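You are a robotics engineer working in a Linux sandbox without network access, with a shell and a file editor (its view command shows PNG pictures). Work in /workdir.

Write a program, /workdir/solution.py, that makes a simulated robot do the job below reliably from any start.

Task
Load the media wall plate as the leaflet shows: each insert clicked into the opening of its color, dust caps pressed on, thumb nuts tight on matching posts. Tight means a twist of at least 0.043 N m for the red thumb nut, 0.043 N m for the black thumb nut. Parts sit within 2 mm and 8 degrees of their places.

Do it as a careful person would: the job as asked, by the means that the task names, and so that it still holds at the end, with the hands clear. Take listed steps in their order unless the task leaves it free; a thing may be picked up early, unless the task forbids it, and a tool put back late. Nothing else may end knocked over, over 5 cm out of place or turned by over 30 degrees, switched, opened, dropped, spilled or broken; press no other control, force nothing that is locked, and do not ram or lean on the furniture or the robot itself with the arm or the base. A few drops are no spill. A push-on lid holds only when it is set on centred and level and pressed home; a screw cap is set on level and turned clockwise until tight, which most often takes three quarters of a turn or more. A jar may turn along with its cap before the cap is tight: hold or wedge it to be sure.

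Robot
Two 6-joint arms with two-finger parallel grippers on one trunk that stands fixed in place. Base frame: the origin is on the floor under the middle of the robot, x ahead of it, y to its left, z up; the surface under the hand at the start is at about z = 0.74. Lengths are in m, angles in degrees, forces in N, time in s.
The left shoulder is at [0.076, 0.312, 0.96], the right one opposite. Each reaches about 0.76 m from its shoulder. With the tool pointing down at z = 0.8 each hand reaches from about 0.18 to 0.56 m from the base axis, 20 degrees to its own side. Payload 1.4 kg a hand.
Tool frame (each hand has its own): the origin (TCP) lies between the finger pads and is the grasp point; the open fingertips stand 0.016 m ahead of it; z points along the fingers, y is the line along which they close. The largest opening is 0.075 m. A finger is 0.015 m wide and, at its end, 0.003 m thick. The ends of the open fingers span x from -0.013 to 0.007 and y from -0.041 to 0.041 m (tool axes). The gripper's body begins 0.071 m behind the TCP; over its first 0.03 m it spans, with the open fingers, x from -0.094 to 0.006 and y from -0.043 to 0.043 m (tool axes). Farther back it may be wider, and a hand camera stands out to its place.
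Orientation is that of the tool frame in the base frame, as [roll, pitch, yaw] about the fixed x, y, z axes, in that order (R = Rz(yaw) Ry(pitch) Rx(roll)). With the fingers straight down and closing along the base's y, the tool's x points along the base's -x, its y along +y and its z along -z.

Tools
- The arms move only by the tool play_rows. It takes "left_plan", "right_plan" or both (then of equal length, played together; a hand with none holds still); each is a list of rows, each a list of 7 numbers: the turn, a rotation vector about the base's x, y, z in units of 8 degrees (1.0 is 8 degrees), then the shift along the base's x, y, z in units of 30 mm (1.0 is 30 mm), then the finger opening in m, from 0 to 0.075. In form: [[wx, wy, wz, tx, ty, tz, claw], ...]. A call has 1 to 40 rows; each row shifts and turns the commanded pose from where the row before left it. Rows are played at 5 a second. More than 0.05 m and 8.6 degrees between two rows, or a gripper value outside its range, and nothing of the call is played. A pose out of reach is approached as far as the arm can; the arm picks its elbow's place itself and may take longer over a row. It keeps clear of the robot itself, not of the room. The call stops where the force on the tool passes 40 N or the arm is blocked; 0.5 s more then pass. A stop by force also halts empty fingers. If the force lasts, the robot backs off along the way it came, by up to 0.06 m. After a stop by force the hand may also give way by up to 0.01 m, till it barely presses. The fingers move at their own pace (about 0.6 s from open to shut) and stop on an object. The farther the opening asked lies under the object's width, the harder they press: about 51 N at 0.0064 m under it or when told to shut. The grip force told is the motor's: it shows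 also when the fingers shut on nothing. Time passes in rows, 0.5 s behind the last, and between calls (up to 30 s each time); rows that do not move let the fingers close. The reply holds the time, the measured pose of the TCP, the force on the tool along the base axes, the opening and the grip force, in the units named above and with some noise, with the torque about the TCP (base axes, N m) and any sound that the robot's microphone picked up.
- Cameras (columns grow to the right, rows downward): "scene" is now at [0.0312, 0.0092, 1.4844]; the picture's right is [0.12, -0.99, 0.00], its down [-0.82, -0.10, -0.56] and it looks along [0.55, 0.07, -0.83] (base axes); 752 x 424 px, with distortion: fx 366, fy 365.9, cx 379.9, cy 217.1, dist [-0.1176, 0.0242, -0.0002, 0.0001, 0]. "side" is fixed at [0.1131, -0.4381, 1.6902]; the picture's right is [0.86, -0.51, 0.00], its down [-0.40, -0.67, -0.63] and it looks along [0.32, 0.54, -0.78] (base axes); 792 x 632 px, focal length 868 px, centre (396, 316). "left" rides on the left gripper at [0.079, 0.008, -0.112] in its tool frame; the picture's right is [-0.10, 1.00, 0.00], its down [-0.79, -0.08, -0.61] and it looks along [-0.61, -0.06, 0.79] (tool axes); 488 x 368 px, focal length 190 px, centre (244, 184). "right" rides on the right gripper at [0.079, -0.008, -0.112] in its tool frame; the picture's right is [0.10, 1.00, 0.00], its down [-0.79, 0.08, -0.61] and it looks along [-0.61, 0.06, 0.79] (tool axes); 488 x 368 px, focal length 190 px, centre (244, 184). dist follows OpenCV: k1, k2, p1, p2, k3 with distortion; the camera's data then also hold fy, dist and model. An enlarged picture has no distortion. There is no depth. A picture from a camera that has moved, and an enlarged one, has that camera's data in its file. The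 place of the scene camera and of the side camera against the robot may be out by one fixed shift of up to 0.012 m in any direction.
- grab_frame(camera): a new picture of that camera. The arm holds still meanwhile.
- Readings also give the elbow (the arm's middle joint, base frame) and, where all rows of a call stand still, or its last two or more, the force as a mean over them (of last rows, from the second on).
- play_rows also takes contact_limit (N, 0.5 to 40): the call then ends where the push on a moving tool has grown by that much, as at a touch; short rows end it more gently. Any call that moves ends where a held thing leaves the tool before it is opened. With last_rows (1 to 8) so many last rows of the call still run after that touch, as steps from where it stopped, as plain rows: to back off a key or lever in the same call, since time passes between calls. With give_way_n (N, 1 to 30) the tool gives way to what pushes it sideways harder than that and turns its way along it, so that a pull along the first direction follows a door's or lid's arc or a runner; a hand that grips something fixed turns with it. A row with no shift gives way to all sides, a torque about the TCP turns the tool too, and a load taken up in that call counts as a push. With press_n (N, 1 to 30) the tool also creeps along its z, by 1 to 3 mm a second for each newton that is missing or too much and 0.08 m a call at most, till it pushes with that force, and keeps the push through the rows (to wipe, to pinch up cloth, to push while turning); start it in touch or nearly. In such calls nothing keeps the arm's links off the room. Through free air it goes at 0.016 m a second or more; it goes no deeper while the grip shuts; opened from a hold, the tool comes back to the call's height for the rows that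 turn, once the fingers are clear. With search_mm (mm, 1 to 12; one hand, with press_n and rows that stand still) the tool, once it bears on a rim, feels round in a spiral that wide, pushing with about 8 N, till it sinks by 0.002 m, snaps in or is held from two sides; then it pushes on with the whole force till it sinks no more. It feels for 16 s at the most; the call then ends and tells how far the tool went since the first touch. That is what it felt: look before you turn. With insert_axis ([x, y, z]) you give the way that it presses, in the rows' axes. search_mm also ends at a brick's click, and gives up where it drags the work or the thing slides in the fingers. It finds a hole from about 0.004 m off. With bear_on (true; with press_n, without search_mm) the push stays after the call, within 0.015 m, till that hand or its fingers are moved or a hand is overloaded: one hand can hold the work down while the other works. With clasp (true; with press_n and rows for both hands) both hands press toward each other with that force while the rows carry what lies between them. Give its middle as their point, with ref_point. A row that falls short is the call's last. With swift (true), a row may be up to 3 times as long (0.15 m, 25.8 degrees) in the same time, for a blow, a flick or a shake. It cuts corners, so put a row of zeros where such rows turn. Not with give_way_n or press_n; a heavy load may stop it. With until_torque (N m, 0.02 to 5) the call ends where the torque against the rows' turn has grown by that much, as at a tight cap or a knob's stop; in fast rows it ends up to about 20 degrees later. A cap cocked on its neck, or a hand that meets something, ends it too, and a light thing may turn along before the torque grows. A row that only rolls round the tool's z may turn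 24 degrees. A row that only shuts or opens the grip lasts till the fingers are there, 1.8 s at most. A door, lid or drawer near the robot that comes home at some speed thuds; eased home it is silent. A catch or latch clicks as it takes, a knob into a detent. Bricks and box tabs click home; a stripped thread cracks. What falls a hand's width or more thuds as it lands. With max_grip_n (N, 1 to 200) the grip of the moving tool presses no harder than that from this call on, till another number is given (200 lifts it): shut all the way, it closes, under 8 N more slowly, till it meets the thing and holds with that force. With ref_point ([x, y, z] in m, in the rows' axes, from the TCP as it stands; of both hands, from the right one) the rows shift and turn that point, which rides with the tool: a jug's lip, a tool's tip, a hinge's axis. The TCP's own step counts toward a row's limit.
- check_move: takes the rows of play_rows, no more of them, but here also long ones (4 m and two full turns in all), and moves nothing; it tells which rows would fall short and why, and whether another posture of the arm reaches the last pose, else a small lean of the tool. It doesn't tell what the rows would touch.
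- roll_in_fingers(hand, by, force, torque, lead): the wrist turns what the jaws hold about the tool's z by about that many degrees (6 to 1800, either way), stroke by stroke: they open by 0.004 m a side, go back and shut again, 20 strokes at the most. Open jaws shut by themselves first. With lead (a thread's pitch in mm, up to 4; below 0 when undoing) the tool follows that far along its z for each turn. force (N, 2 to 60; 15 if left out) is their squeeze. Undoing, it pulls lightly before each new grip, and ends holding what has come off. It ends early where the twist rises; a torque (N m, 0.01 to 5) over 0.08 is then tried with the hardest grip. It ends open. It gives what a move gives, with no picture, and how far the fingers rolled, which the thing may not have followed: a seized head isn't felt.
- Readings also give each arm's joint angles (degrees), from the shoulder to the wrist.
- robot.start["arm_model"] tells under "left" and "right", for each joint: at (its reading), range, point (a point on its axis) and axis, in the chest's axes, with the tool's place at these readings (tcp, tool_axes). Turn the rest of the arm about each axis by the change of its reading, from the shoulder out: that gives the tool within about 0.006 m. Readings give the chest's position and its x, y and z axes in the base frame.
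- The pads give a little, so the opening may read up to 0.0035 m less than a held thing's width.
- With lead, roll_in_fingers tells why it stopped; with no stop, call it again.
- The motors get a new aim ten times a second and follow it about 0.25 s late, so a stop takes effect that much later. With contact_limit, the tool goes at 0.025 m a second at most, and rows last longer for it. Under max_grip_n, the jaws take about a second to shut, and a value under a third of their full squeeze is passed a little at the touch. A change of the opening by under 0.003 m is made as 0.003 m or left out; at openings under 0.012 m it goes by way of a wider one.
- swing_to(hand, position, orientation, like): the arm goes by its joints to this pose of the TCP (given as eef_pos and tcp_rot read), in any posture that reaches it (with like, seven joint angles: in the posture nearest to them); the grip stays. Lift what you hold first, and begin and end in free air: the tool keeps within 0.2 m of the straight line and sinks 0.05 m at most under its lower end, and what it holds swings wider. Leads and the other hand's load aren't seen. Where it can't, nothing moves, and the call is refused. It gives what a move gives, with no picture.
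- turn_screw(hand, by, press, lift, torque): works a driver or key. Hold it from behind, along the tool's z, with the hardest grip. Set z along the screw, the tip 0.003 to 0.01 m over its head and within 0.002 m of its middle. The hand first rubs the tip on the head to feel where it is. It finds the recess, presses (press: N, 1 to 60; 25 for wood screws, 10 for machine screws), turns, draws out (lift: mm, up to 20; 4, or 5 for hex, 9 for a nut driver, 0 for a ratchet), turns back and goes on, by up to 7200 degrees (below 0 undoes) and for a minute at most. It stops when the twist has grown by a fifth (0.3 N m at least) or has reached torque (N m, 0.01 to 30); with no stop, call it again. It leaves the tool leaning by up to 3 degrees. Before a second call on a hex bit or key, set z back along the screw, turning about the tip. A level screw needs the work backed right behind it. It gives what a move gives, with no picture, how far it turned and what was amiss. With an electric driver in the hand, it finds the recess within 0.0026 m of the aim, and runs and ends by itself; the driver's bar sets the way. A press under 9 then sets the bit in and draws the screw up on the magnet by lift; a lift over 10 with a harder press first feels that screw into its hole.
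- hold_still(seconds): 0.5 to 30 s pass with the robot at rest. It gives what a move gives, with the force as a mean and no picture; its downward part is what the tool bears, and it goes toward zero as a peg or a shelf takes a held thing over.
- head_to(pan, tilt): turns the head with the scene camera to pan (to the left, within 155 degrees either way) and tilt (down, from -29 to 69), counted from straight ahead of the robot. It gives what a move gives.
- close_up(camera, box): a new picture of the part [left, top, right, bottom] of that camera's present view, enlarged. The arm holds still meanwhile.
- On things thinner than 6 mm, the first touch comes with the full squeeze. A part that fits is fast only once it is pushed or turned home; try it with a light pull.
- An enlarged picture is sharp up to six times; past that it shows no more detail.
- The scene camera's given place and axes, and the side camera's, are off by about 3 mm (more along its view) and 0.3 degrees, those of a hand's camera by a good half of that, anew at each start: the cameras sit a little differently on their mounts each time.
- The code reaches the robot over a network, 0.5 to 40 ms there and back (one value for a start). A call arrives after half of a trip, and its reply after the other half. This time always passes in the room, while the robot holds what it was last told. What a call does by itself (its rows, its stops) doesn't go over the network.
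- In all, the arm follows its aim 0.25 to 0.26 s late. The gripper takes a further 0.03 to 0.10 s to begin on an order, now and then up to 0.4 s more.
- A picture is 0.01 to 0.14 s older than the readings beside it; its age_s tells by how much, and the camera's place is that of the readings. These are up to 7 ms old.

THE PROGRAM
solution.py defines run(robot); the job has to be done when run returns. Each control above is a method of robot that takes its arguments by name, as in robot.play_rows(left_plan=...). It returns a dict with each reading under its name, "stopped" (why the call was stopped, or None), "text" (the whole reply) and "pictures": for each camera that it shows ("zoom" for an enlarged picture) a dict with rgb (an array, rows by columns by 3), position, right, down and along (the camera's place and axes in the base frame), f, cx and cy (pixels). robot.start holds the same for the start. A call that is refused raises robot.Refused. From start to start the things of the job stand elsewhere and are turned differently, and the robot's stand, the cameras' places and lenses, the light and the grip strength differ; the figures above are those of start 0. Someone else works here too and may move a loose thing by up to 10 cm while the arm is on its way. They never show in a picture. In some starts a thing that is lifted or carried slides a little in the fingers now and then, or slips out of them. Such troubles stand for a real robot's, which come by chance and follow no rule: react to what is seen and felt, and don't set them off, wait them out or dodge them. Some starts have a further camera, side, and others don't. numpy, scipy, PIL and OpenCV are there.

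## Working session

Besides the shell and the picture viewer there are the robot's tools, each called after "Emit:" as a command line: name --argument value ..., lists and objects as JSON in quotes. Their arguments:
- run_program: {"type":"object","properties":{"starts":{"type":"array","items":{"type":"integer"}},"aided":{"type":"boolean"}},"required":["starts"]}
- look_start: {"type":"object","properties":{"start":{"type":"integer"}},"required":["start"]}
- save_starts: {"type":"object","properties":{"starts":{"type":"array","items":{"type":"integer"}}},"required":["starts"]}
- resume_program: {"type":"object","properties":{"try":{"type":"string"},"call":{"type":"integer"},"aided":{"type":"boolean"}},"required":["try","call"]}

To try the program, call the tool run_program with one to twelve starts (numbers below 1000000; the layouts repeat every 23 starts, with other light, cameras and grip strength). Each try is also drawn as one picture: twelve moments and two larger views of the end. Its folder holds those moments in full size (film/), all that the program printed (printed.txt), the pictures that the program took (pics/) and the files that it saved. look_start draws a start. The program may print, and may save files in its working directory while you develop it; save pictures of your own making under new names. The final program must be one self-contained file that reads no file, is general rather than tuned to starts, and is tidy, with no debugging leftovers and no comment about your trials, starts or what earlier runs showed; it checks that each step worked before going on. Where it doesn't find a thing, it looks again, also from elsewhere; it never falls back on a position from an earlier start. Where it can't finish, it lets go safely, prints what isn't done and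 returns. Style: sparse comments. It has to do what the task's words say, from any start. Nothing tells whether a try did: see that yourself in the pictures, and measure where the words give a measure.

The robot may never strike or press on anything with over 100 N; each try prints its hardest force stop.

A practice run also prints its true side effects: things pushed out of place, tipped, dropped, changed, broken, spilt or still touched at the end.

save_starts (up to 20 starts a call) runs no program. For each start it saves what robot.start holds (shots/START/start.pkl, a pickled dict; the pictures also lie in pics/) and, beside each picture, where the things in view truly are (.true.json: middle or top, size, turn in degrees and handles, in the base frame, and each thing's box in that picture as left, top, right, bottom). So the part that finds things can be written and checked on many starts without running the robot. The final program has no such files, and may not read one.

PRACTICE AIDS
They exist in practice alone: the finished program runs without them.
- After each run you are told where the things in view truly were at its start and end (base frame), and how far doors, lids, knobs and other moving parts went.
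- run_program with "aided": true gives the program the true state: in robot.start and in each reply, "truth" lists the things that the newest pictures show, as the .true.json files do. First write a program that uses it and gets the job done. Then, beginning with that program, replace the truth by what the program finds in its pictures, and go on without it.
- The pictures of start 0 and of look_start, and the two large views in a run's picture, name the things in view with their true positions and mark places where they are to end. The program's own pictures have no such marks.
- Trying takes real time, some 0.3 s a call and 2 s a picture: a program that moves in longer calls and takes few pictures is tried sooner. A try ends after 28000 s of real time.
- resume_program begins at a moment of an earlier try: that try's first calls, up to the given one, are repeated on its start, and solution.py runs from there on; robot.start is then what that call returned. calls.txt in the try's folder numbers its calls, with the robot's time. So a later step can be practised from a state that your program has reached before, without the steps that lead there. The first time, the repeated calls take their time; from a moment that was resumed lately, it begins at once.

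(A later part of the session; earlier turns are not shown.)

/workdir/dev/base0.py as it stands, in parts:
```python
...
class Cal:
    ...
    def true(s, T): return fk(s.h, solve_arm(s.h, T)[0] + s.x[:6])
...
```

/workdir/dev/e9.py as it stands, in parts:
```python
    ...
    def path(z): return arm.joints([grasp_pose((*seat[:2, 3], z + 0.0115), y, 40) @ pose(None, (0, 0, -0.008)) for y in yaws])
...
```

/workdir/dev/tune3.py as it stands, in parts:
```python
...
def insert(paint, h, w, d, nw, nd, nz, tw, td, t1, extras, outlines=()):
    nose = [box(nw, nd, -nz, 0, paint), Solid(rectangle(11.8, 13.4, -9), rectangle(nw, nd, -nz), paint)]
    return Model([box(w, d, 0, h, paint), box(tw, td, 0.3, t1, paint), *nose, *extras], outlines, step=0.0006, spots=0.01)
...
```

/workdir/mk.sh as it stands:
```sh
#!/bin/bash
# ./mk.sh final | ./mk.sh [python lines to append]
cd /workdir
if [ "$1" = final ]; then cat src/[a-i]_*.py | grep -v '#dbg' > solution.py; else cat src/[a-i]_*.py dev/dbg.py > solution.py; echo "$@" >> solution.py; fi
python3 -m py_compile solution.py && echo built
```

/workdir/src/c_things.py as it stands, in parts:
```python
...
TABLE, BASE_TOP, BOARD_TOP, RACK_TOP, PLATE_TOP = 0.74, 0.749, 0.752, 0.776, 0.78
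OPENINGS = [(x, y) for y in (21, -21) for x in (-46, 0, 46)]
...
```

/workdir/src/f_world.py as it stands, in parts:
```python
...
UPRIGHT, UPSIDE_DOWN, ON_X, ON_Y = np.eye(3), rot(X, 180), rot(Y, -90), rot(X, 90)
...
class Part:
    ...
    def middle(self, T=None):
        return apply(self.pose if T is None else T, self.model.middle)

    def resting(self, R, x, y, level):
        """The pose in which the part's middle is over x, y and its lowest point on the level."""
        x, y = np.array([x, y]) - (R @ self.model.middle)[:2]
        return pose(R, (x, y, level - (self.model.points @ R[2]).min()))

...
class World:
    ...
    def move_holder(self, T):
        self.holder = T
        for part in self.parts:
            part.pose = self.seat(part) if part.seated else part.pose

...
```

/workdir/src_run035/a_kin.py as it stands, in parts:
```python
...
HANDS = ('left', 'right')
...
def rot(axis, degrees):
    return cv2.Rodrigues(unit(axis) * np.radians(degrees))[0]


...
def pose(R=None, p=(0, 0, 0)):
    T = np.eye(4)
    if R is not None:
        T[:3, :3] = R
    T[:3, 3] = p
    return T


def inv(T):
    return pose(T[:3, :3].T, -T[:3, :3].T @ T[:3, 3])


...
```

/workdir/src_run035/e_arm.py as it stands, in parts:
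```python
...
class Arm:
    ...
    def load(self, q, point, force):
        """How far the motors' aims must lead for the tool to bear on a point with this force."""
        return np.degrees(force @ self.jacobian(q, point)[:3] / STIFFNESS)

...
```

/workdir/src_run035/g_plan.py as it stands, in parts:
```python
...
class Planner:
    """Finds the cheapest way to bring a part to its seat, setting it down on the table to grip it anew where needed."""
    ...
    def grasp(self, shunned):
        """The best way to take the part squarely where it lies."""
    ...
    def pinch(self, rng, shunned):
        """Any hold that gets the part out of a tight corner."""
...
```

```bash
cd /workdir && cat src/f_world.py; cat dev/t_plan.py; cat dev/u.py
```

```text
# ---------------------------------------------------------------- what lies where

LEVELS = (TABLE, BASE_TOP, BOARD_TOP, RACK_TOP, PLATE_TOP)
AKIN = ({'red', 'orange'}, {'orange', 'brass'}, {'white', 'grey'}, {'grey', 'black', 'hole'})
UPRIGHT, UPSIDE_DOWN, ON_X, ON_Y = np.eye(3), rot(X, 180), rot(Y, -90), rot(X, 90)


def best_view(views, point):
    return max(views, key=lambda v: min(*v.project(point), *(v.size - v.project(point))))


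def label_colour(view, holder, place, along=(-0.006, 0, 0.006)):
    return view.colour(apply(holder, [(place[0, 3] + x, np.sign(place[1, 3]) * 0.0386, 0) for x in along]))


class Part:
    """A loose part. It goes on its base, or else in the plate; place is its seat there."""

    def __init__(self, kind, paint, model, base=None):
        self.paint, self.model, self.base, self.place = paint, model, base, None if base is None else pose(None, (0, 0, 0.014))
        self.name = kind if kind == 'dust cap' else f'{paint} {kind}'
        self.is_nut, self.is_cap = kind == 'thumb nut', kind == 'dust cap'
        self.is_insert = not (self.is_nut or self.is_cap)
        self.has_rods = any(s.paint == 'brass' for s in model.solids)
        self.rests = [ON_X] + [ON_Y] * (not self.is_nut) + [UPRIGHT, UPSIDE_DOWN] * (not self.has_rods)
        # Its heights over the seat where it meets the rim, and under which it has surely entered.
        self.rim = 0.012 if self.is_nut else 0.008 if self.is_cap else 0.009
        self.entered = 0.009 if self.is_nut else 0.0072 if kind == 'data jack' else 0.006
        self.spins = np.array([pose(rot(Z, a)) for a in range(0, 360, 15 if self.is_nut else 180)])
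        self.flip = pose(UPSIDE_DOWN, 2 * model.middle)
        self.pose, self.seated, self.last_seen, self.not_at = None, False, None, []
        self.odds, self.presses, self.trouble, self.lost = 0.0, 0, None, False

    def is_due(self):
        return self.base is None or self.base.seated

    def grips(self):
        """The ways to hold the part: the line of closing, the point between the pads, and that point in the tool frame."""
        waist = self.model.middle if self.is_cap else Z * (0.012 if self.paint == 'grey' else 0.009 if self.is_insert else 0.008)
        sides = [(axis, waist, PAD + 0.0015 * Z * self.is_cap) for axis in ((X,) if self.is_nut else (X, Y))]
        return sides + [(axis, self.model.middle, PAD - [0.0005, 0, 0.0015]) for axis in (Z, -Z) if self.is_insert]

    def middle(self, T=None):
        return apply(self.pose if T is None else T, self.model.middle)

    def resting(self, R, x, y, level):
        """The pose in which the part's middle is over x, y and its lowest point on the level."""
        x, y = np.array([x, y]) - (R @ self.model.middle)[:2]
        return pose(R, (x, y, level - (self.model.points @ R[2]).min()))

    def weigh_ends(self, view, T, others):
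        """Add what this view tells to the odds that the part's open end is where T has it."""
        for sign, H in ((1, T), (-1, T @ self.flip)):
            if self.is_cap:
                self.odds += sign * view.evidence(self.model, fit([view], self.model, H, spread_of(1.5, 1), others, 4), others)
            elif self.is_nut and H[:3, 2] @ unit(self.middle(H) - view.eye) > 0.3:
                self.odds += 2 * sign * (view.matches(NUT_MOUTH, fit([view], NUT_MOUTH, H, spread_of(0.5, 0.7), others, 6), others) - 0.4).sum()

    def likelier(self, T):
        """T, turned end for end if the odds are against it."""
        T, self.odds = T if self.odds >= 0 else T @ self.flip, abs(self.odds)
        return T

    def turns(self, rest, step=15):
        span = 360 if abs(rest[2, 2]) < 0.5 else step if self.is_nut else 180
        return [rot(Z, yaw) @ rest for yaw in range(0, span, step)]


def leaflet_parts():
    """The parts in the order of the leaflet's steps, within a step the far row first."""
    kinds = (('data jack', 'blue', jack_model('blue')), ('data jack', 'orange', jack_model('orange')),
             ('coax coupler', 'white', coax_model()), ('video coupler', 'grey', coupler_model()),
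             ('speaker post', 'red', post_model('red')), ('speaker post', 'black', post_model('black')))
    inserts = {c: Part(kind, c, model) for kind, c, model in kinds}
    caps = [Part('dust cap', 'white', cap_model(), inserts[c]) for c in ('blue', 'orange')]
    return [*inserts.values(), *caps, *(Part('thumb nut', c, nut_model(c), inserts[c]) for c in ('red', 'black'))]


class World:
    def __init__(self):
        self.holder_model, self.board_model, self.leaflet_model = holder_model(), board_model(), leaflet_model()
        self.holder, self.boards, self.leaflet, self.parts = None, [], None, leaflet_parts()

    def fixtures(self):
        placed = [(self.holder_model, self.holder), (self.leaflet_model, self.leaflet), *((self.board_model, T) for T in self.boards)]
        return [(model, T) for model, T in placed if T is not None]

    def loose(self, but=None):
        return [(p.model, p.pose) for p in self.parts if p is not but and p.pose is not None]

    def others(self, but=None):
        return self.fixtures() + self.loose(but)

    def seat(self, part):
        return (self.holder if part.base is None else self.seat(part.base)) @ part.place

    def started(self, part, T):
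        """Whether the part in this pose stands in its seat, if not yet home."""
        off = inv(self.seat(part)) @ T
        return bool(np.linalg.norm(off[:2, 3]) < 0.0035 and abs(off[2, 3]) < part.entered + 0.0005 and between(off[:3, 2], Z) < 10)

    def move_holder(self, T):
        self.holder = T
        for part in self.parts:
            part.pose = self.seat(part) if part.seated else part.pose

    def scan(self, view, model, z, xs, count):
        """The best places in the overview for a large thing whose long side faces the robot."""
        slider, found, fits = Slider(view.coarse(2), 2, 0.085 * view.scale((0.5, 0, z))), [], []
        for x, y, yaw in itertools.product(xs, np.arange(-0.42, 0.5, 0.15), range(-130, -49, 5)):
            T = pose(rot(Z, yaw), (x, y, z))
            layer, uv, weight = view.edge_terms(model, T)
            total, shift = slider.best(layer, uv, weight)
            found.append((total / len(model.at), pose(T[:3, :3], view.on_level(view.project(T[:3, 3]) + shift, z))))
        for _, T in sorted(found, key=lambda f: -f[0]):
            if len(fits) < count + 2 and all(np.linalg.norm(T[:3, 3] - H[:3, 3]) > 0.02 for _, H in fits):
                for width in (6, 4):
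                    T = fit([view], model, T, spread_of((0.1, 0.1, 4), np.array([8, 8, 0.5])), (), width)
                fits.append((view.agreement(model, T), T))
        chosen = []
        for score, T in sorted(fits, key=lambda f: -f[0]):
            if score > 0.33 and all(np.linalg.norm(T[:3, 3] - H[:3, 3]) > 0.1 for H in chosen):
                chosen.append(T)
        return chosen[:count]

    def read_labels(self, view, holder):
        """Give each insert the opening whose label has its colour."""
        inserts, places = [p for p in self.parts if p.is_insert], [pose(None, np.r_[xy, 0] / 1000) for xy in OPENINGS]
        seen = [label_colour(view, holder, T) / (1 + label_colour(view, holder, T, (-0.019, -0.015, 0.015, 0.019))) for T in places]
        misfit = [[np.sum((colour - LABELS[part.paint]) ** 2) for colour in seen] for part in inserts]
        for part, i in zip(inserts, linear_sum_assignment(misfit)[1]):
            part.place = places[i]

    def white(self, view, holder):
        """What a white top face looks like in this view, judged by the plate and the grey label."""
        plate = view.colour(apply(holder, [(x, y, 0) for x in (-0.068, -0.023, 0.023, 0.068) for y in (-0.02, 0, 0.02)]))
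        label = label_colour(view, holder, next(p.place for p in self.parts if p.paint == 'grey'))
        return np.float32(np.maximum(plate / [0.84, 0.81, 0.72], label / [0.73, 0.76, 0.78]))

    def settled(self, part, T):
        """The pose set down on the top face that is just under it, and level where it nearly is."""
        if any(np.linalg.norm(part.middle(T) - part.middle(S)) < 0.008 and between(T[:3, 2], Z) < 20 for S in self.sockets(part)):
            return T
        R, low = T[:3, :3], apply(T, part.model.points)[:, 2].min()
        if part.is_nut:
            R = R @ rot(Z, np.degrees(np.arctan2(R[2, 1], R[2, 0]))) if abs(R[2, 2]) < 0.99 else R
        up = R[:, np.abs(R[2]).argmax()] * np.sign(R[2, np.abs(R[2]).argmax()])
        if between(up, Z) < 6:
            R = rot(np.cross(up, Z), between(up, Z)) @ R
        for level in (BASE_TOP,) if self.is_top(np.array([[*part.middle(T)[:2], BASE_TOP]]))[0] else (TABLE, BOARD_TOP):
            if abs(low - level) < 0.004:
                return part.resting(R, *part.middle(T)[:2], level)
        return pose(R, T[:3, 3])

    def is_top(self, points):
        """Which of these points lie on a free top face."""
        below, above = (clearance(points + [0, 0, dz], self.fixtures()) for dz in (-0.002, 0.002))
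        return ((below < 0.001) | (points[..., 2] < TABLE + 0.001)) & (above > 0)

    def taken(self, view, part, T=None):
        """The pixels that other things account for. A part that stands at T hides the leaflet, and its base if it is on that."""
        own = set(part.model.spot_paint)
        akin = own.union(*(paints for paints in AKIN if paints & own))
        base = part.base if T is not None and np.linalg.norm(part.middle(T) - part.middle(self.seat(part))) < 0.012 else None
        marks = [apply(S, o) for model, S in self.fixtures() for o in model.outlines if not base]
        marks += [apply(p.pose, s.points) for p in self.parts if p not in (part, base) and p.pose is not None
                  for s in p.model.solids if s.paint in akin]
        mask = view.covered(marks + [apply(S, model.points) for model, S in self.fixtures() if model is self.leaflet_model and T is None])
        if part.paint in ('black', 'grey') and not part.lost:  # The holder's dark base is searched last, as it passes for these.
            plate, *rest = (apply(self.holder, s.points) for s in self.holder_model.solids)
            mask |= view.covered(rest) & ~view.covered([plate])
        return mask | view.traced([o for o in self.others(part) if not (base and o[0] is base.model)])

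    def sockets(self, part):
        """The places made for the part: the racks' pockets and its own seat."""
        pockets = [T @ pose(None, (x, 0.033, 0.024)) for T in self.boards for x in (-0.05, 0, 0.05)] if part.is_insert else []
        return pockets + [raised(self.seat(part), height) for height in (0, 0.006) if part.is_due()]

    def blobs(self, view, part, count):
        """Where corners and colour hint at the part: points above the table, each with a rank."""
        mm = view.scale(view.on_level(view.size / 2, TABLE)) / 1000
        free = ~self.taken(view, part)
        like = cv2.GaussianBlur(view.painted(part.paint) * free, (0, 0), 4 * mm)
        rank = view.corners(free, 4.5 * mm) * np.sqrt(np.minimum(like, 0.35))
        rank[view.covered([apply(self.holder, self.holder_model.points)])] *= 0.5
        v, u = np.nonzero((rank == cv2.dilate(rank, np.ones((int(22 * mm) | 1,) * 2, np.uint8))) & (rank > 0.01))
        points = view.on_level(np.c_[u, v], TABLE + 0.018)
        homes = np.array([T[:3, 3] for T in self.boards + [self.holder]] + [part.last_seen] * (part.last_seen is not None))
        away = np.linalg.norm(points[:, None] - homes, axis=2).min(1)
        rank = rank[v, u] * within(away, 0, 0.14, 0.15) * view.inside(np.c_[u, v], 6 * mm)
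        return [(rank[i], points[i]) for i in np.argsort(-rank)[:count]]

    def guesses(self, view, part, point):
        """Ways in which the part may rest about this point's line of sight: kind of rest, turn, place and level."""
        ring = np.array([[np.cos(a), np.sin(a), 0] for a in np.arange(16) * np.pi / 8])
        for level in LEVELS:
            x, y, _ = view.on_level(view.project(point), level + 0.01)
            if self.is_top(np.array([x, y, level]) + np.vstack([0.004 * ring, 0.014 * ring])).any():
                leans = [np.eye(3)]
                ledge = self.is_top(np.array([x, y, BOARD_TOP]) + 0.02 * ring)
                if level == TABLE and 0 < ledge.sum() < 12:
                    leans.append(rot(np.cross(ring[ledge].sum(0), Z), 20 if part.is_insert else 35))
                for (i, lean), (j, rest) in itertools.product(enumerate(leans), enumerate(part.rests)):
                    for R in part.turns(rest):
                        yield (i, j, level), lean @ R, (x, y), level

    def can_rest(self, part, T, level, leaning, slack):
        gap = clearance(apply(T, part.model.at[::3]), self.others(part)).min()
        under = np.array([*part.middle(T)[:2], level]) + slack * np.array([X, Y, -X, -Y])
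        return gap > -slack and (gap < slack if leaning else self.is_top(under).any())

    def recognise(self, view, part, point, blind=(), slack=0.003):
        """The poses that best explain the picture about this point, each with its evidence, the best first."""
        model, others = part.model, self.others(part) + list(blind)
        small, fine = view.crop(point, 0.11, 1700), view.crop(point, 0.11, 4500)
        top = small.on_level(small.grid(2), TABLE + 0.021)
        seen = in_sight(top.reshape(-1, 3), view.eye, [o for o in self.fixtures() + list(blind)]).reshape(top.shape[:2])
        keys, taken = [(paint, lit) for paint in sorted(set(model.spot_paint)) for lit in (False, True)], self.taken(small, part)
        votes = np.array([cv2.blur(np.float32(small.vote(key, taken)), (2, 2))[::2, ::2] for key in keys])
        layers = np.concatenate([(small.coarse(2) - 0.15) * ~taken[::2, ::2], votes])
        sliders, kinds = [Slider(layers * mask, 2, 0.014 * small.scale(point)) for mask in (seen, 1)], {}
        for kind, R, place, level in self.guesses(view, part, point):
            T = part.resting(R, *place, level)
            uv, paint, lit, area = small.surface(model, T)
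            faces = 8 + 2 * np.searchsorted([k[0] for k in keys[::2]], paint) + lit, uv, area
            total, shift = sliders[level > BOARD_TOP].best(*map(np.concatenate, zip(small.edge_terms(model, T, most=90), faces)))
            middle = small.on_level(small.project(part.middle(T)) + shift, part.middle(T)[2])
            kinds.setdefault(kind, []).append((total, shifted(T, middle - part.middle(T)), kind))
        starts = []
        for found in kinds.values():
            found.sort(key=lambda f: -f[0])
            starts += itertools.islice((f for f in found[:8] if self.can_rest(part, f[1], f[2][2], f[2][0], slack + 0.002)), 2)
        starts = [(T, *kind[::2]) for _, T, kind in sorted(starts, key=lambda f: -f[0])[:8]]
        known = self.sockets(part) + [part.pose] * (part.pose is not None)
        starts += [(T, False, None) for T in known if np.linalg.norm(fine.project(part.middle(T)) - fine.project(point)) < 0.02 * fine.scale(point)]
        results, taken = [], self.taken(fine, part)
        for T, leaning, level in starts:
            spread = spread_of((8, 8, 10) if leaning else (1.5, 1.5, 10), np.array([4, 4, 300 * slack])) if level else spread_of(3, 400 * slack)
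            T = fit([fine], model, fit([small], model, T, spread, others, 4), spread, others, 4, T)
            if level is None or self.can_rest(part, T, level, leaning, slack):
                mask = taken if level else self.taken(fine, part, T)
                results.append((fine.evidence(model, T, others, mask) - 8 * leaning - 15 * (level not in (None, TABLE, BOARD_TOP) and not part.lost), T))
        return sorted(results, key=lambda r: -r[0])

    def in_socket(self, views, part, blind=()):
        others, found = self.others(part) + list(blind), [(0, None)]
        for T in self.sockets(part):
            if all(np.linalg.norm(part.middle(T) - point) > 0.012 for point in part.not_at):
                view = best_view(views, part.middle(T)).crop(part.middle(T), 0.07, 4500)
                T = fit([view], part.model, T, spread_of(2, 1.2), others, 4)
                found.append((view.evidence(part.model, T, others, self.taken(view, part, T)), T))
        return max(found, key=lambda f: f[0])

    def search(self, views, part, blind=()):
        """The evidence and pose of the best candidate for the part in these views."""
        found, tried = [self.in_socket(views, part, blind)], []
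        for _, point in sorted((blob for view in views for blob in self.blobs(view, part, 8)), key=lambda b: -b[0]):
            if len(tried) < 8 and max(f[0] for f in found) < 80 and all(np.linalg.norm(point - p) > 0.012 for p in tried + part.not_at):
                tried.append(point)
                found += self.recognise(best_view(views, point), part, point, blind)[:1]
        return max(found, key=lambda f: f[0])

    def credible(self, view, part, evidence, T, blind):
        """Whether a close view shows the part beyond doubt."""
        return evidence > 25 and view.crop(part.middle(T), 0.11, 4500).agreement(part.model, T, self.others(part) + blind, 1.3) > 0.38

    def find_parts(self, views, parts):
        """Place these parts afresh; those that stand out best come first and account for their pixels."""
        for part in parts:
            part.pose = None
        for part in parts:
            evidence, T = self.in_socket(views, part)
            part.pose = T if evidence > 35 else None
        for part in sorted(parts, key=lambda p: (p.paint == 'grey', not p.is_insert, not p.has_rods)):
            if part.pose is None:
                evidence, T = self.search(views, part)
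                part.pose = self.settled(part, T) if evidence > 18 else None
import pickle, glob, sys, time, re
SRC=sys.argv[1]
for f in sorted(glob.glob(f'/workdir/{SRC}/[a-i]_*.py')): exec(compile(open(f).read(), f, 'exec'))
class Stub(Arm):
    def __init__(s, h): s.hand, s.offsets, s.base = h, np.zeros(6), np.zeros(3)
arms = [Stub(h) for h in HANDS]
def desc(T):
    R = T[:3, :3]; yaw = np.degrees(np.arctan2(-R[0, 1], R[1, 1])); d = rot(Z, -yaw) @ R[:, 2]
    return '%d/%d' % (round(yaw), round(np.degrees(np.arctan2(d[0], -d[2]))))
PL={'blue': (-46, 21), 'white': (0, 21), 'red': (46, 21), 'orange': (-46, -21), 'grey': (0, -21), 'black': (46, -21)}
res=[]
for n in range(46,66):
    st=pickle.load(open(glob.glob(f'/workdir/runs/03[23]_start{n}/v001.pkl')[0],'rb'))[7]
    w = World(); w.holder, w.boards, w.leaflet = st['holder'], st['boards'], st['leaflet']
    for p, T in zip(w.parts, st['poses']):
        p.pose = T
        if p.is_insert: p.place=pose(None,np.r_[PL[p.paint],0]/1000)
    rng = np.random.default_rng(0)
    for p in w.parts:
        if p.pose is not None:
            pl = Planner(w, arms, p); steps = []
            for k in range(5):
                g = pl.grasp() or pl.pinch(rng)
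                if g is None: steps.append('NOGRASP'); break
                c, arm, G, width, spare, exact = g
                d = pl.destination(arm, inv(G), width, exact)
                steps.append('%s%s%s %s>%s' % (arm.hand[0].upper(), 'xyz'[np.abs(G[:3, 1]).argmax()], '' if exact else 'P', desc(p.pose @ G), desc(d[0] @ G)))
                if d[1]: break
                i = np.argmin([np.abs((S @ s)[:3] - d[0][:3]).sum() for S in pl.stages for s in p.spins]) // len(p.spins); p.pose = pl.stages[i]
            T=d[0]@G; q=arm.solve(T)[0]
            res.append((n,p.name,steps,q,int(desc(T).split('/')[1]),room(T[None],hand_points(round(1000*width),round(1000*width)+8),pl.others)[0]))
        p.pose, p.seated = w.seat(p), True
pickle.dump(res,open(f'/tmp/plan_{SRC}.pkl','wb'))
import pickle, glob, json, sys, time
for f in sorted(glob.glob('/workdir/src/[a-i]_*.py')): exec(compile(open(f).read(), f, 'exec'))
np.set_printoptions(precision=3, suppress=True, linewidth=200)
def stack(ims, cols):
    H = max(i.shape[0] for i in ims); W = max(i.shape[1] for i in ims)
    ims = [cv2.copyMakeBorder(i, 0, H - i.shape[0] + 2, 0, W - i.shape[1] + 2, cv2.BORDER_CONSTANT) for i in ims]
    while len(ims) % cols: ims.append(np.zeros_like(ims[0]))
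    return np.vstack([np.hstack(ims[i:i + cols]) for i in range(0, len(ims), cols)])
def draw(view, items, others=(), im=None):
    im = np.ascontiguousarray(view.rgb[..., ::-1]).copy() if im is None else im
    for model, T, col in items:
        for p in view.outline(model, T, [o for o in others if o[1] is not T])[1]:
            cv2.circle(im, tuple(np.round(p * 8).astype(int)), 4, col, -1, cv2.LINE_AA, 3)
    return im
```

```bash
cd /workdir && cat > dev/t_lost2.py <<'EOF'
import sys; sys.path.insert(0, 'dev')
from u import *
class Stub(Arm):
    def __init__(s, h): s.hand, s.offsets, s.base = h, np.zeros(6), np.zeros(3)
arms = [Stub(h) for h in HANDS]
def desc(T):
    R = T[:3, :3]; yaw = np.degrees(np.arctan2(-R[0, 1], R[1, 1])); d = rot(Z, -yaw) @ R[:, 2]
    return '%d/%d/%d' % (round(yaw), round(np.degrees(np.arctan2(d[0], -d[2]))), round(np.degrees(np.arcsin(R[2, 1]))))
w = World(); H, w.boards, w.leaflet, true = pickle.load(open('/tmp/w92.pkl', 'rb'))
for p, i in zip(w.parts[:6], (0, 3, 1, 4, 2, 5)): p.place = pose(None, np.r_[OPENINGS[i], 0] / 1000)
for p in w.parts[:9]: p.seated = True
w.move_holder(H)
nut = w.parts[9]; nut.pose = nut.resting(UPSIDE_DOWN, *true[:2], BASE_TOP)
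print(1000 * (inv(H) @ nut.pose)[:3, 3], 1000 * nut.middle(), 1000 * true)
pl = Planner(w, arms, nut); rng = np.random.default_rng(0)
g = pl.grasp([])
print('grasp', g and (g.cost, g.arm.hand, desc(nut.pose @ g.tool), g.width, g.spare))
sh = []
for k in range(4):
    g = pl.pinch(rng, sh); sh.append(nut.pose @ g.tool)
    print('pinch', g and (g.cost, g.arm.hand, desc(nut.pose @ g.tool), g.width, g.spare), pl.pinched)
EOF
python3 dev/t_lost2.py; cat src/c_things.py | sed -n 1,70p; tail -5 runs/035_start92/calls.txt
```

```text
[ 93.166 -19.002 -15.   ] [549.041 -26.545 757.15 ] [549.041 -26.545 757.   ]
grasp (np.float64(2.78409350394396), 'right', '90/40/0', np.float64(0.0161), 0.005)
pinch (np.float64(0.8585525137359113), 'right', '79/46/0', np.float64(0.016), 0.003) (np.float64(34.79796900150397), np.float64(2.8796864796056725))
pinch (np.float64(1.1826596571080676), 'right', '-87/-21/3', np.float64(0.016), 0.003) (np.float64(21.18439467969669), np.float64(2.0318135883119997))
pinch (np.float64(1.8444373963733613), 'right', '66/31/0', np.float64(0.016), 0.003) (np.float64(29.168795680433114), np.float64(0.9748527658220829))
pinch (np.float64(1.8062430893583081), 'right', '99/30/-9', np.float64(0.017), 0.003) (np.float64(10.461038045820038), np.float64(1.330503110738948))


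# ---------------------------------------------------------------- the things of the job

TABLE, BASE_TOP, BOARD_TOP, RACK_TOP, PLATE_TOP = 0.74, 0.749, 0.752, 0.776, 0.78
OPENINGS = [(x, y) for y in (21, -21) for x in (-46, 0, 46)]
# The colour of each opening's label, relative to that of the plate.
LABELS = {'blue': (0.47, 0.69, 1.2), 'orange': (1.14, 0.83, 0.62), 'white': (1.14, 1.21, 1.4),
          'grey': (0.85, 0.91, 1.06), 'red': (1.1, 0.53, 0.57), 'black': (0.54, 0.57, 0.66)}


def holder_model():
    holes = [(rectangle(15.1, 16.7, 0, x, y), Z) for x, y in OPENINGS]
    labels = [(rectangle(22.1, 9.1, 0, x, np.sign(y) * 38.6), Z) for x, y in OPENINGS]
    sign = rectangle(120.2, 16.8, 70, y=-18.9) @ rot(X, 90).T
    rails = [box(189.8, 29.9, -30.8, -6.2, y=y) for y in (-55, 55)]
    bevels = [Solid(rectangle(189.8, 29.9, -6.2, y=y), rectangle(187.4, 27.5, -5, y=y), edges='outline') for y in (-55, 55)]
    return Model([box(161.8, 114.2, -5, 0), *rails, *bevels, box(209.8, 159, -37.3, -30.8)], holes + labels + [(sign, -Y)], 0.003, 0.01)


def board_model():
    pockets = [(rectangle(15.9, 17.5, 24, x, 33), Z) for x in (-50, 0, 50)]
    return Model([box(160, 120, -12, 0), box(150, 40, 0, 24, y=33)], pockets, 0.003, 0.01)


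def leaflet_model():
    lean = rot(X, 59)
    card = Solid(rectangle(420, 300, -3, y=150) @ lean.T, rectangle(420, 300, 0, y=150) @ lean.T)
    frames = [rectangle(400, 132, 0, 0, 207), rectangle(90, 68, 0, 150, 65)]
    return Model([card], [(frame @ lean.T, lean[:, 2]) for frame in frames], 0.006, 0.05)


def insert_model(paint, height, extras=(), outlines=(), width=16.6):
    nose = [box(14.5, 16.4, -7.5, 0, paint), Solid(rectangle(11.8, 13.4, -9), rectangle(14.5, 16.4, -7.5), paint)]
    return Model([box(width, 20.6, 0, height, paint), box(7.9, 21.5, 0.3, 9.2, paint), *nose, *extras], outlines)


def jack_model(paint):
    return insert_model(paint, 14, [box(3.5, 18, 14, 22, 'white', x=x) for x in (-5, 5)])


def coupler_model():
    return insert_model('grey', 24, [box(5.4, 14.8, 24, 24.3, 'hole', edges=False)], [(rectangle(5.4, 14.8, 24.3), Z)])


def post_model(paint):
    return insert_model(paint, 14, [rod(10.2, -20, -9, 'brass'), rod(8.5, -21, -20, 'brass', 10.2),
                                    rod(5.8, 14, 24.7, 'brass'), rod(5.8, 24.7, 25.9, 'brass', 4.2)], width=16.8)


def coax_model():
    return insert_model('white', 13.1, [rod(9.2, -18.2, -9, 'brass'), rod(7.7, -19.2, -18.2, 'brass', 9.2),
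                                        rod(9.2, 13.1, 24, 'brass'), rod(9.2, 24, 25, 'brass', 7.7)])


def cap_model():
    walls = [box(2.1, 23.2, 0, 8, 'white', x=x) for x in (-8.15, 8.15)] + [box(14.2, 2.1, 0, 8, 'white', y=y) for y in (-10.55, 10.55)]
    return Model([box(18.4, 23.2, 8, 10.9, 'white'), Solid(rectangle(18.4, 23.2, 10.9), rectangle(17.2, 22, 11.5), 'white'), *walls])


def nut_model(paint):
    body = [rod(13.7, 0, 0.8, paint, 14.9), rod(14.9, 0.8, 14.9, paint, edges='outline'), rod(16.1, 2.9, 14, paint, edges='outline')]
    ends = [rod(14.9, 14.9, 16, paint, 11.6, edges='outline'), rod(6.7, -0.3, 0, 'hole', edges=False)]
    return Model(body + ends, [(circle(6.7, -0.3), -Z)], 0.0007, 0.0013)


NUT_MOUTH = Wire([circle(6.7, 0)[np.arange(-1, 20)]], 2)


def finger_outline(gap):
2011 3534.2 s play_rows
2012 3536.3 s play_rows
2013 3541.0 s play_rows
2014 3541.8 s swing_to
2015 3542.7 s play_rows
```

```bash
cd /workdir && cat src/e_arm.py; sed -n 1265,1300p runs/035_start92/calls.txt; ls runs | tail -15
```

```text
# ---------------------------------------------------------------- arms

STIFFNESS = np.array([80, 80, 80, 10, 10, 10.0])
# Degrees by which each joint trails its aim, either way.
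FRICTION = np.array([[0.4, 1.55, 0.9, 1.3, 1.1, 0.9], [-0.4, -2, -1.25, -1.35, -1.1, -0.9]])
SHOULDER = np.eye(6)[1]
OPEN = 0.075
STRETCHED = 55  # Under this elbow angle the arm follows quick steps badly.


class Trouble(Exception):
    """A step did not go as planned."""


MISHAPS = (Trouble, ValueError, cv2.error)  # The last two come of a fit that has nothing to hold on to.


def gap_of(A, B):
    """Turn (degrees) and shift (mm) from A to B, in A's axes."""
    D = inv(A) @ B
    return np.r_[np.degrees(rotvec(D[:3, :3])), 1000 * D[:3, 3]]


class Arm:
    """One arm, driven in joint angles so that friction and softness can be allowed for."""

    def __init__(self, robot, hand):
        self.robot, self.hand, self.side, self.clicked = robot, hand, side_of(hand), False
        self.offsets, self.base, self.lag = np.zeros(6), np.zeros(3), FRICTION.copy()
        self.read(robot.hold_still(seconds=0.5))
        self.aim, self.claw, self.in_step, self.parked = self.q, OPEN, False, False
        self.lens, self.white = robot.grab_frame(camera=hand)['pictures'][hand], (255, 255, 255)
        self.mount = self.rated_mount = inv(self.tool()) @ camera_of(self.lens)
        self.part = self.held = None

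    def read(self, reply):
        h, self.reply = self.hand, reply
        R = Rotation.from_euler('xyz', reply[h + '_tcp_rot'], degrees=True).as_matrix()
        q = solve_arm(h, pose(R, reply[h + '_eef_pos']))[0]
        J = self.jacobian(q, self.tool(q)[:3, 3]) * np.repeat([10, 0.6], 3)[:, None]
        self.q = q + np.linalg.solve(J.T @ J + np.eye(6), np.delete(reply[h + '_joint angles'], 2) - q)
        self.gap, self.torque = reply[h + '_finger_gap'], np.array(reply[h + '_torque'])
        self.clicked |= 'snap' in reply['text'] or 'click' in reply['text']
        check_time(reply)  #dbg
        self.force = np.array(reply.get(h + '_mean force', reply[h + '_ft_force']))  #dbg

    def order(self, name, **arguments):
        try:
            self.read(getattr(self.robot, name)(**arguments))
        except self.robot.Refused as refusal:
            self.aim, self.in_step = self.q, False
            raise Trouble(f'a move was refused: {refusal}')

    def tool(self, q=None):
        return shifted(arm_frames(self.hand, (self.q if q is None else q) + self.offsets)[1], self.base)

    def body(self):
        return [(hand_model(round(1000 * self.gap)), self.tool())]

    def solve(self, T):
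        T = np.array(T)
        T[..., :3, 3] -= self.base
        q, reach, _ = solve_arm(self.hand, T)
        q = q - self.offsets
        return q, reach, np.minimum(q - LOW, HIGH - q).min(-1)

    def joints(self, T):
        return np.clip(self.solve(T)[0], LOW + [0, 0, 18, 0, 0, 0], HIGH)

    def jacobian(self, q, point):
        """Shift of a point that rides with the tool, and the tool's turn, for each radian of each joint."""
        T = self.tool(q)
        moved = [self.tool(q + d) @ inv(T) for d in np.eye(6) * 0.01]
        return np.array([np.r_[apply(D, point) - point, rotvec(D[:3, :3])] for D in moved]).T / np.radians(0.01)

    def arc(self, point):
        """The way along which the shoulder alone raises a point, for each metre of height."""
        way = self.jacobian(self.q, point)[:3, 1]
        return way / way[2]

    def rest(self):
        """Wait till the arm has stopped creeping."""
        for _ in range(5):
            before = self.tool()[:3, 3]
            self.order('hold_still', seconds=0.5)
            if np.linalg.norm(self.tool()[:3, 3] - before) < 0.0005:
                return

    def look(self, point, width):
        self.rest()
        camera = self.tool() @ self.mount
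        return View(zoom(self.robot, self.hand, self.lens, camera, point, width), camera, self.white, shaded=True)

    def swing(self, q):
        """Go by the robot's own joint move, after which the motors' aims are known exactly."""
        T = arm_frames(self.hand, q)[1]
        turn = Rotation.from_matrix(T[:3, :3]).as_euler('xyz', degrees=True)
        self.order('swing_to', hand=self.hand, position=T[:3, 3].tolist(), orientation=turn.tolist(), like=np.insert(q, 2, 0).tolist())
        self.aim, self.in_step = q, True
        self.play([q] * 2)

    def play(self, aims, **options):
        """Send the motors through these joint angles."""
        path, pace = [self.aim], 3 if options.get('swift') else 1
        for q in aims:
            A, B, last = arm_frames(self.hand, path[-1])[1], arm_frames(self.hand, q)[1], path[-1]
            n = 1 + int(max(np.linalg.norm(B[:3, 3] - A[:3, 3]) / 0.04, angle(B @ inv(A)) / 7, np.abs(q - last).max() / 9) / pace)
            path += [last + (q - last) * (i + 1) / n for i in range(n)]
        poses = [arm_frames(self.hand, q)[1] for q in path]
        shifts = np.diff([T[:3, 3].round(4) for T in poses], axis=0)  # The robot rounds each shift, and that must not add up.
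        rows = [[*(np.degrees(rotvec(B[:3, :3] @ A[:3, :3].T)) / 8).tolist(), *(shift / 0.03).tolist(), float(self.claw)]
                for A, B, shift in zip(poses, poses[1:], shifts)]
        for i in range(0, len(rows), 40):
            self.order('play_rows', **{self.hand + '_plan': rows[i:i + 40]}, **options)
            if extra(self.reply): say('      >', *extra(self.reply))  #dbg
            if self.reply['stopped']:
                self.aim, self.in_step = self.q, False
                raise Trouble(self.reply['stopped'])
        self.aim = path[-1]

    def follow(self, path, still=1, learn=True):
        """Bring the joints along this path; each motor's aim leads by what its friction takes."""
        before, last, lead, aims = self.q, self.q, np.clip(self.aim - self.q, self.lag[1], self.lag[0]), []
        for q in path:
            moving = np.abs(q - last) > 0.04
            lead = np.where(moving, np.where(q > last, self.lag[0], self.lag[1]), lead)
            last = np.where(moving, q, last)
            aims.append(q + lead)
        slow = int(np.clip((STRETCHED + 5 - self.q[2]) / 4, 0, 7))
        self.play([*np.linspace(self.aim, aims[0], slow + 2)[1:], *aims[1:], *aims[-1:] * (still + still * slow // 2)])
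        for way in range(2 * (learn and self.q[2] > STRETCHED)):
            moved = (lead == self.lag[way]) & (np.abs(self.q - before) > 0.6)
            lag = self.lag[way] + 0.2 * moved * np.clip(self.aim - self.q - self.lag[way], -0.5, 0.5)
            self.lag[way] = np.clip(lag / FRICTION[way], 0.7, [1.3, 1.25, 1.15, 1.1, 1.1, 1.1]) * FRICTION[way]

    def line(self, T, step=0.012, **options):
        A = self.tool()
        n = 1 + int(max(np.linalg.norm(T[:3, 3] - A[:3, 3]) / step, angle(T @ inv(A)) / 5))
        self.follow(self.joints([blend(A, T, (i + 1) / n) for i in range(n)]), **options)

    def settle(self, T, point, within=0.0005, up=0.0015, turn=1.5, rounds=4):
        """Bring a point that rides with the tool to its place, taking up small errors in the wrist.

        An error in height is counted along the arc on which the shoulder would lower the point."""
        local, push = apply(inv(T), point), np.zeros(6)
        weigh = np.diag(1 / np.r_[within, within, up, np.full(3, np.radians(turn))])
        weigh[:2, 2] = -self.arc(point)[:2] / within
        for _ in range(rounds):
            now = self.tool()
            error = weigh @ np.r_[point - apply(now, local), rotvec(T[:3, :3] @ now[:3, :3].T)]
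            if np.abs(error).max() < 1:
                return
            J = weigh @ self.jacobian(self.q, apply(now, local)) * np.radians(1)
            choices = []
            for free in itertools.product((0, 1), repeat=6):
                step = np.linalg.solve((J * free).T @ (J * free) + 0.03 * np.eye(6), (J * free).T @ error)
                scatter = (J * free * [0.15, 0.25, 0.25, 0.15, 0.15, 0.15]) ** 2
                choices.append((((error - J @ step) ** 2).sum() + 0.5 * scatter.sum() + 0.03 * step @ step, step))
            step, before = min(choices, key=lambda c: c[0])[1], self.q
            self.follow([self.q + step + np.where(push * step > 0, push, 0)], learn=False)
            stuck = (np.abs(step) > 0.04) & (np.abs(self.q - before) < np.minimum(0.08, 0.4 * np.abs(step)))
            push = stuck * (np.where(push * step > 0, push, 0) + 0.15 * np.sign(step))

    def load(self, q, point, force):
        """How far the motors' aims must lead for the tool to bear on a point with this force."""
        return np.degrees(force @ self.jacobian(q, point)[:3] / STIFFNESS)

    def skid(self, point):
        """The level way in which a point slips when the wrist gives under it."""
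        wrist = self.jacobian(self.q, point)[:3, 3:]
        return unit(wrist @ wrist[2] * [1, 1, 0])

    def brace(self, point):
        """Set the aims within the joints' friction so that a light touch from below moves none of them."""
        spare = (self.lag[0] - self.lag[1]) / 5
        aim = self.q + self.lag.mean(0) + np.clip(self.load(self.q, point, -2 * Z), -spare, spare)
        self.play([np.where(SHOULDER, self.aim, aim)])

    def rock(self, rise, point):
        """Raise or lower a point by the shoulder alone, so that the other joints stay where they were set. A light touch ends it."""
        goal = self.q[1] + np.degrees(rise / self.jacobian(self.q, point)[2, 1])
        way, lag, most = (1, self.lag[0, 1], 0.8) if rise < 0 else (-1, self.lag[1, 1], 2)
        aim = self.aim + SHOULDER * way * max(way * (self.q[1] + lag - self.aim[1]) - 0.5, 0)
        while way * (goal - self.q[1]) > 0.08 and way * (aim[1] - self.q[1] - lag) < most:
            last, aim = aim, aim + SHOULDER * way * np.clip(0.8 * way * (goal - self.q[1]), 0.15, 0.6)
            self.play([(last + aim) / 2, aim])

    def stir(self, point, growth, drop, push):
        """Bear lightly on a point and push it round in a widening spiral, till it drops by so much or strays; then push it down."""
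        q, local = self.q, apply(inv(self.tool()), point)
        rest = q + np.where(SHOULDER, self.lag[0], self.lag.mean(0))
        for first in range(0, int(13 / growth), 7):
            forces = [(1 + growth * i / 6) * rot(Z, 60 * i) @ X - 2.5 * Z for i in range(first, first + 7)]
            self.play([rest + self.load(q, point, force) for force in forces])
            moved = apply(self.tool(), local) - point
            say('     stir %.1f' % np.linalg.norm(forces[-1][:2]), np.round(1000 * np.r_[moved @ self.skid(point), moved @ np.cross(Z, self.skid(point)), moved[2]], 1))  #dbg
            if moved[2] < -drop or np.linalg.norm(moved[:2]) > 0.005:
                break
        self.play([rest + self.load(q, point, -force * Z) for force in (3, push, push, 3)])
        self.play([self.q + self.lag.mean(0)])

    def grip(self, opening, force=None):
        self.claw = float(np.clip(opening, 0, OPEN))
        self.play([self.aim], **({'max_grip_n': force} if force else {}))

    def find_fingers(self):
        """Correct the camera's place on the gripper by where it sees the open fingers."""
        tool, wire = self.tool(), finger_outline(1000 * OPEN)
        view = self.look(tool[:3, 3], 0.135)
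        fits = [locate(view, wire, tool @ pose(None, self.mount[:3, 2] * d), 16, spread_of(0.2, 2)) for d in (-0.003, 0, 0.003)]
        score, T = max(fits, key=lambda f: f[0])
        say('fingers', self.hand, round(score, 2), gap_of(tool, T))  #dbg
        if score > 0.3:
            self.mount = self.rated_mount = shifted(self.mount, -apply(inv(tool), T[:3, 3]))

    def calibrate(self, sightings):
        """Fit the joints' offsets to pairs of joint readings and true poses of the hand's camera."""
        def mount(x):
            return self.rated_mount @ twist(np.r_[np.radians(x[9:12]), x[12:] / 1000])

        def misfit(x):
            gaps = [gap_of(shifted(arm_frames(self.hand, q + x[:6])[1], x[6:9] / 1000) @ mount(x), C) for q, C in sightings]
            return np.r_[np.ravel(np.array(gaps) * [4, 4, 4, 1, 1, 1]), x / np.repeat([2, 2, 5, 0.15, 0.3], 3)]

        x = least_squares(misfit, np.zeros(15), loss='soft_l1', f_scale=2).x
        self.offsets, self.base, self.mount = x[:6], x[6:9] / 1000, mount(x)
        self.residual = np.abs(misfit(x)[:-15].reshape(-1, 6)).max(0) / [4, 4, 4, 1, 1, 1]  #dbg
1265 1729.5 s hold_still
1266 1729.5 s close_up
1267 1730.7 s play_rows
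1268 1731.7 s play_rows
1269 1733.2 s play_rows
1270 1734.9 s play_rows
1271 1735.9 s hold_still
1272 1735.9 s close_up
1273 1739.5 s play_rows
1274 1740.5 s hold_still
1275 1741.4 s play_rows
1276 1743.3 s play_rows
1277 1744.3 s hold_still
1278 1745.1 s swing_to
1279 1746.4 s play_rows
1280 1753.5 s play_rows
1281 1754.3 s swing_to
1282 1755.2 s play_rows
1283 1755.2 s close_up
1284 1756.1 s close_up
1285 1756.2 s close_up
1286 1756.3 s close_up
1287 1756.3 s close_up
1288 1756.4 s close_up
1289 1756.4 s close_up
1290 1756.5 s close_up
1291 1765.7 s play_rows
1292 1766.7 s hold_still
1293 1766.7 s close_up
1294 1773.6 s play_rows
1295 1774.6 s hold_still
1296 1775.6 s hold_still
1297 1775.6 s close_up
1298 1786.2 s play_rows
1299 1786.9 s swing_to
1300 1787.8 s play_rows
034_start86
034_start87
034_start88
035_start100
035_start20
035_start21
035_start22
035_start92
035_start93
035_start94
035_start95
035_start96
035_start97
035_start98
035_start99
```

```bash
cd /workdir && ./mk.sh 'CAP=3600; ONLY=[9]; TRUTH["on"]=1
_init = Job.__init__
def init(self, robot):
    _init(self, robot)
    for p in self.world.parts[:9]: p.seated = True
Job.__init__ = init' && tail -7 solution.py; ls runs/035_start92 | head
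```

```text
built
    say('END', 'real %.0f' % (time.time() - t0), 'cpu %.0f' % time.process_time())
CAP=3600; ONLY=[9]; TRUTH["on"]=1
_init = Job.__init__
def init(self, robot):
    _init(self, robot)
    for p in self.world.parts[:9]: p.seated = True
Job.__init__ = init
calls.txt
film
film.png
pics
printed.txt
solution.py
```

Emit:
resume_program --try "035_start92" --call 1282 --aided false

```text
start 92: the program ran to its end; ended at 2898 s after 696 calls; force stops 0; side effects: none; picture: runs/036_start92/film.png
truly, at the start (base frame, m): wall plate holder middle [0.55, 0.063, 0.76], turned -81.0 degrees; grey video coupler middle [0.564, 0.361, 0.783], turned -88.0 degrees; orange data jack middle [0.566, 0.311, 0.782], turned -88.0 degrees; blue data jack middle [0.568, 0.261, 0.782], turned -88.0 degrees; black speaker post middle [0.642, -0.134, 0.748], turned -106.0 degrees; white coax coupler middle [0.532, -0.164, 0.76], turned 93.0 degrees; red speaker post middle [0.644, -0.179, 0.748], turned 82.0 degrees; dust cap middle [0.567, 0.219, 0.752], turned -10.0 degrees; dust cap middle [0.534, 0.362, 0.758], turned 4.0 degrees; red thumb nut middle [0.438, -0.155, 0.748], turned 10.0 degrees; black thumb nut middle [0.485, -0.091, 0.76], turned 163.0 degrees; jack parts board middle [0.534, 0.31, 0.758], turned -88.0 degrees; post parts board middle [0.54, -0.16, 0.758], turned -90.0 degrees
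truly, at the end (base frame, m): wall plate holder middle [0.55, 0.063, 0.76], turned -81.0 degrees; grey video coupler middle [0.529, 0.06, 0.788], turned -81.0 degrees; orange data jack middle [0.522, 0.105, 0.786], turned -82.0 degrees; blue data jack middle [0.563, 0.112, 0.786], turned -81.0 degrees; black speaker post middle [0.536, 0.014, 0.783], turned -80.0 degrees; white coax coupler middle [0.57, 0.066, 0.783], turned 101.0 degrees; red speaker post middle [0.578, 0.021, 0.783], turned 100.0 degrees; dust cap middle [0.563, 0.112, 0.8], turned 100.0 degrees; dust cap middle [0.522, 0.105, 0.8], turned -81.0 degrees; red thumb nut middle [0.578, 0.021, 0.802], turned -90.0 degrees; black thumb nut middle [0.383, -0.107, 0.748], turned 7.0 degrees; jack parts board middle [0.534, 0.31, 0.758], turned -88.0 degrees
truly, parts that move: router motor slides from 0 (shut) to 20 (open) mm: -0 at the start, -0 to -0 on the way, -0 at the end
Not done: black thumb nut (the plate is not where it stood).
```

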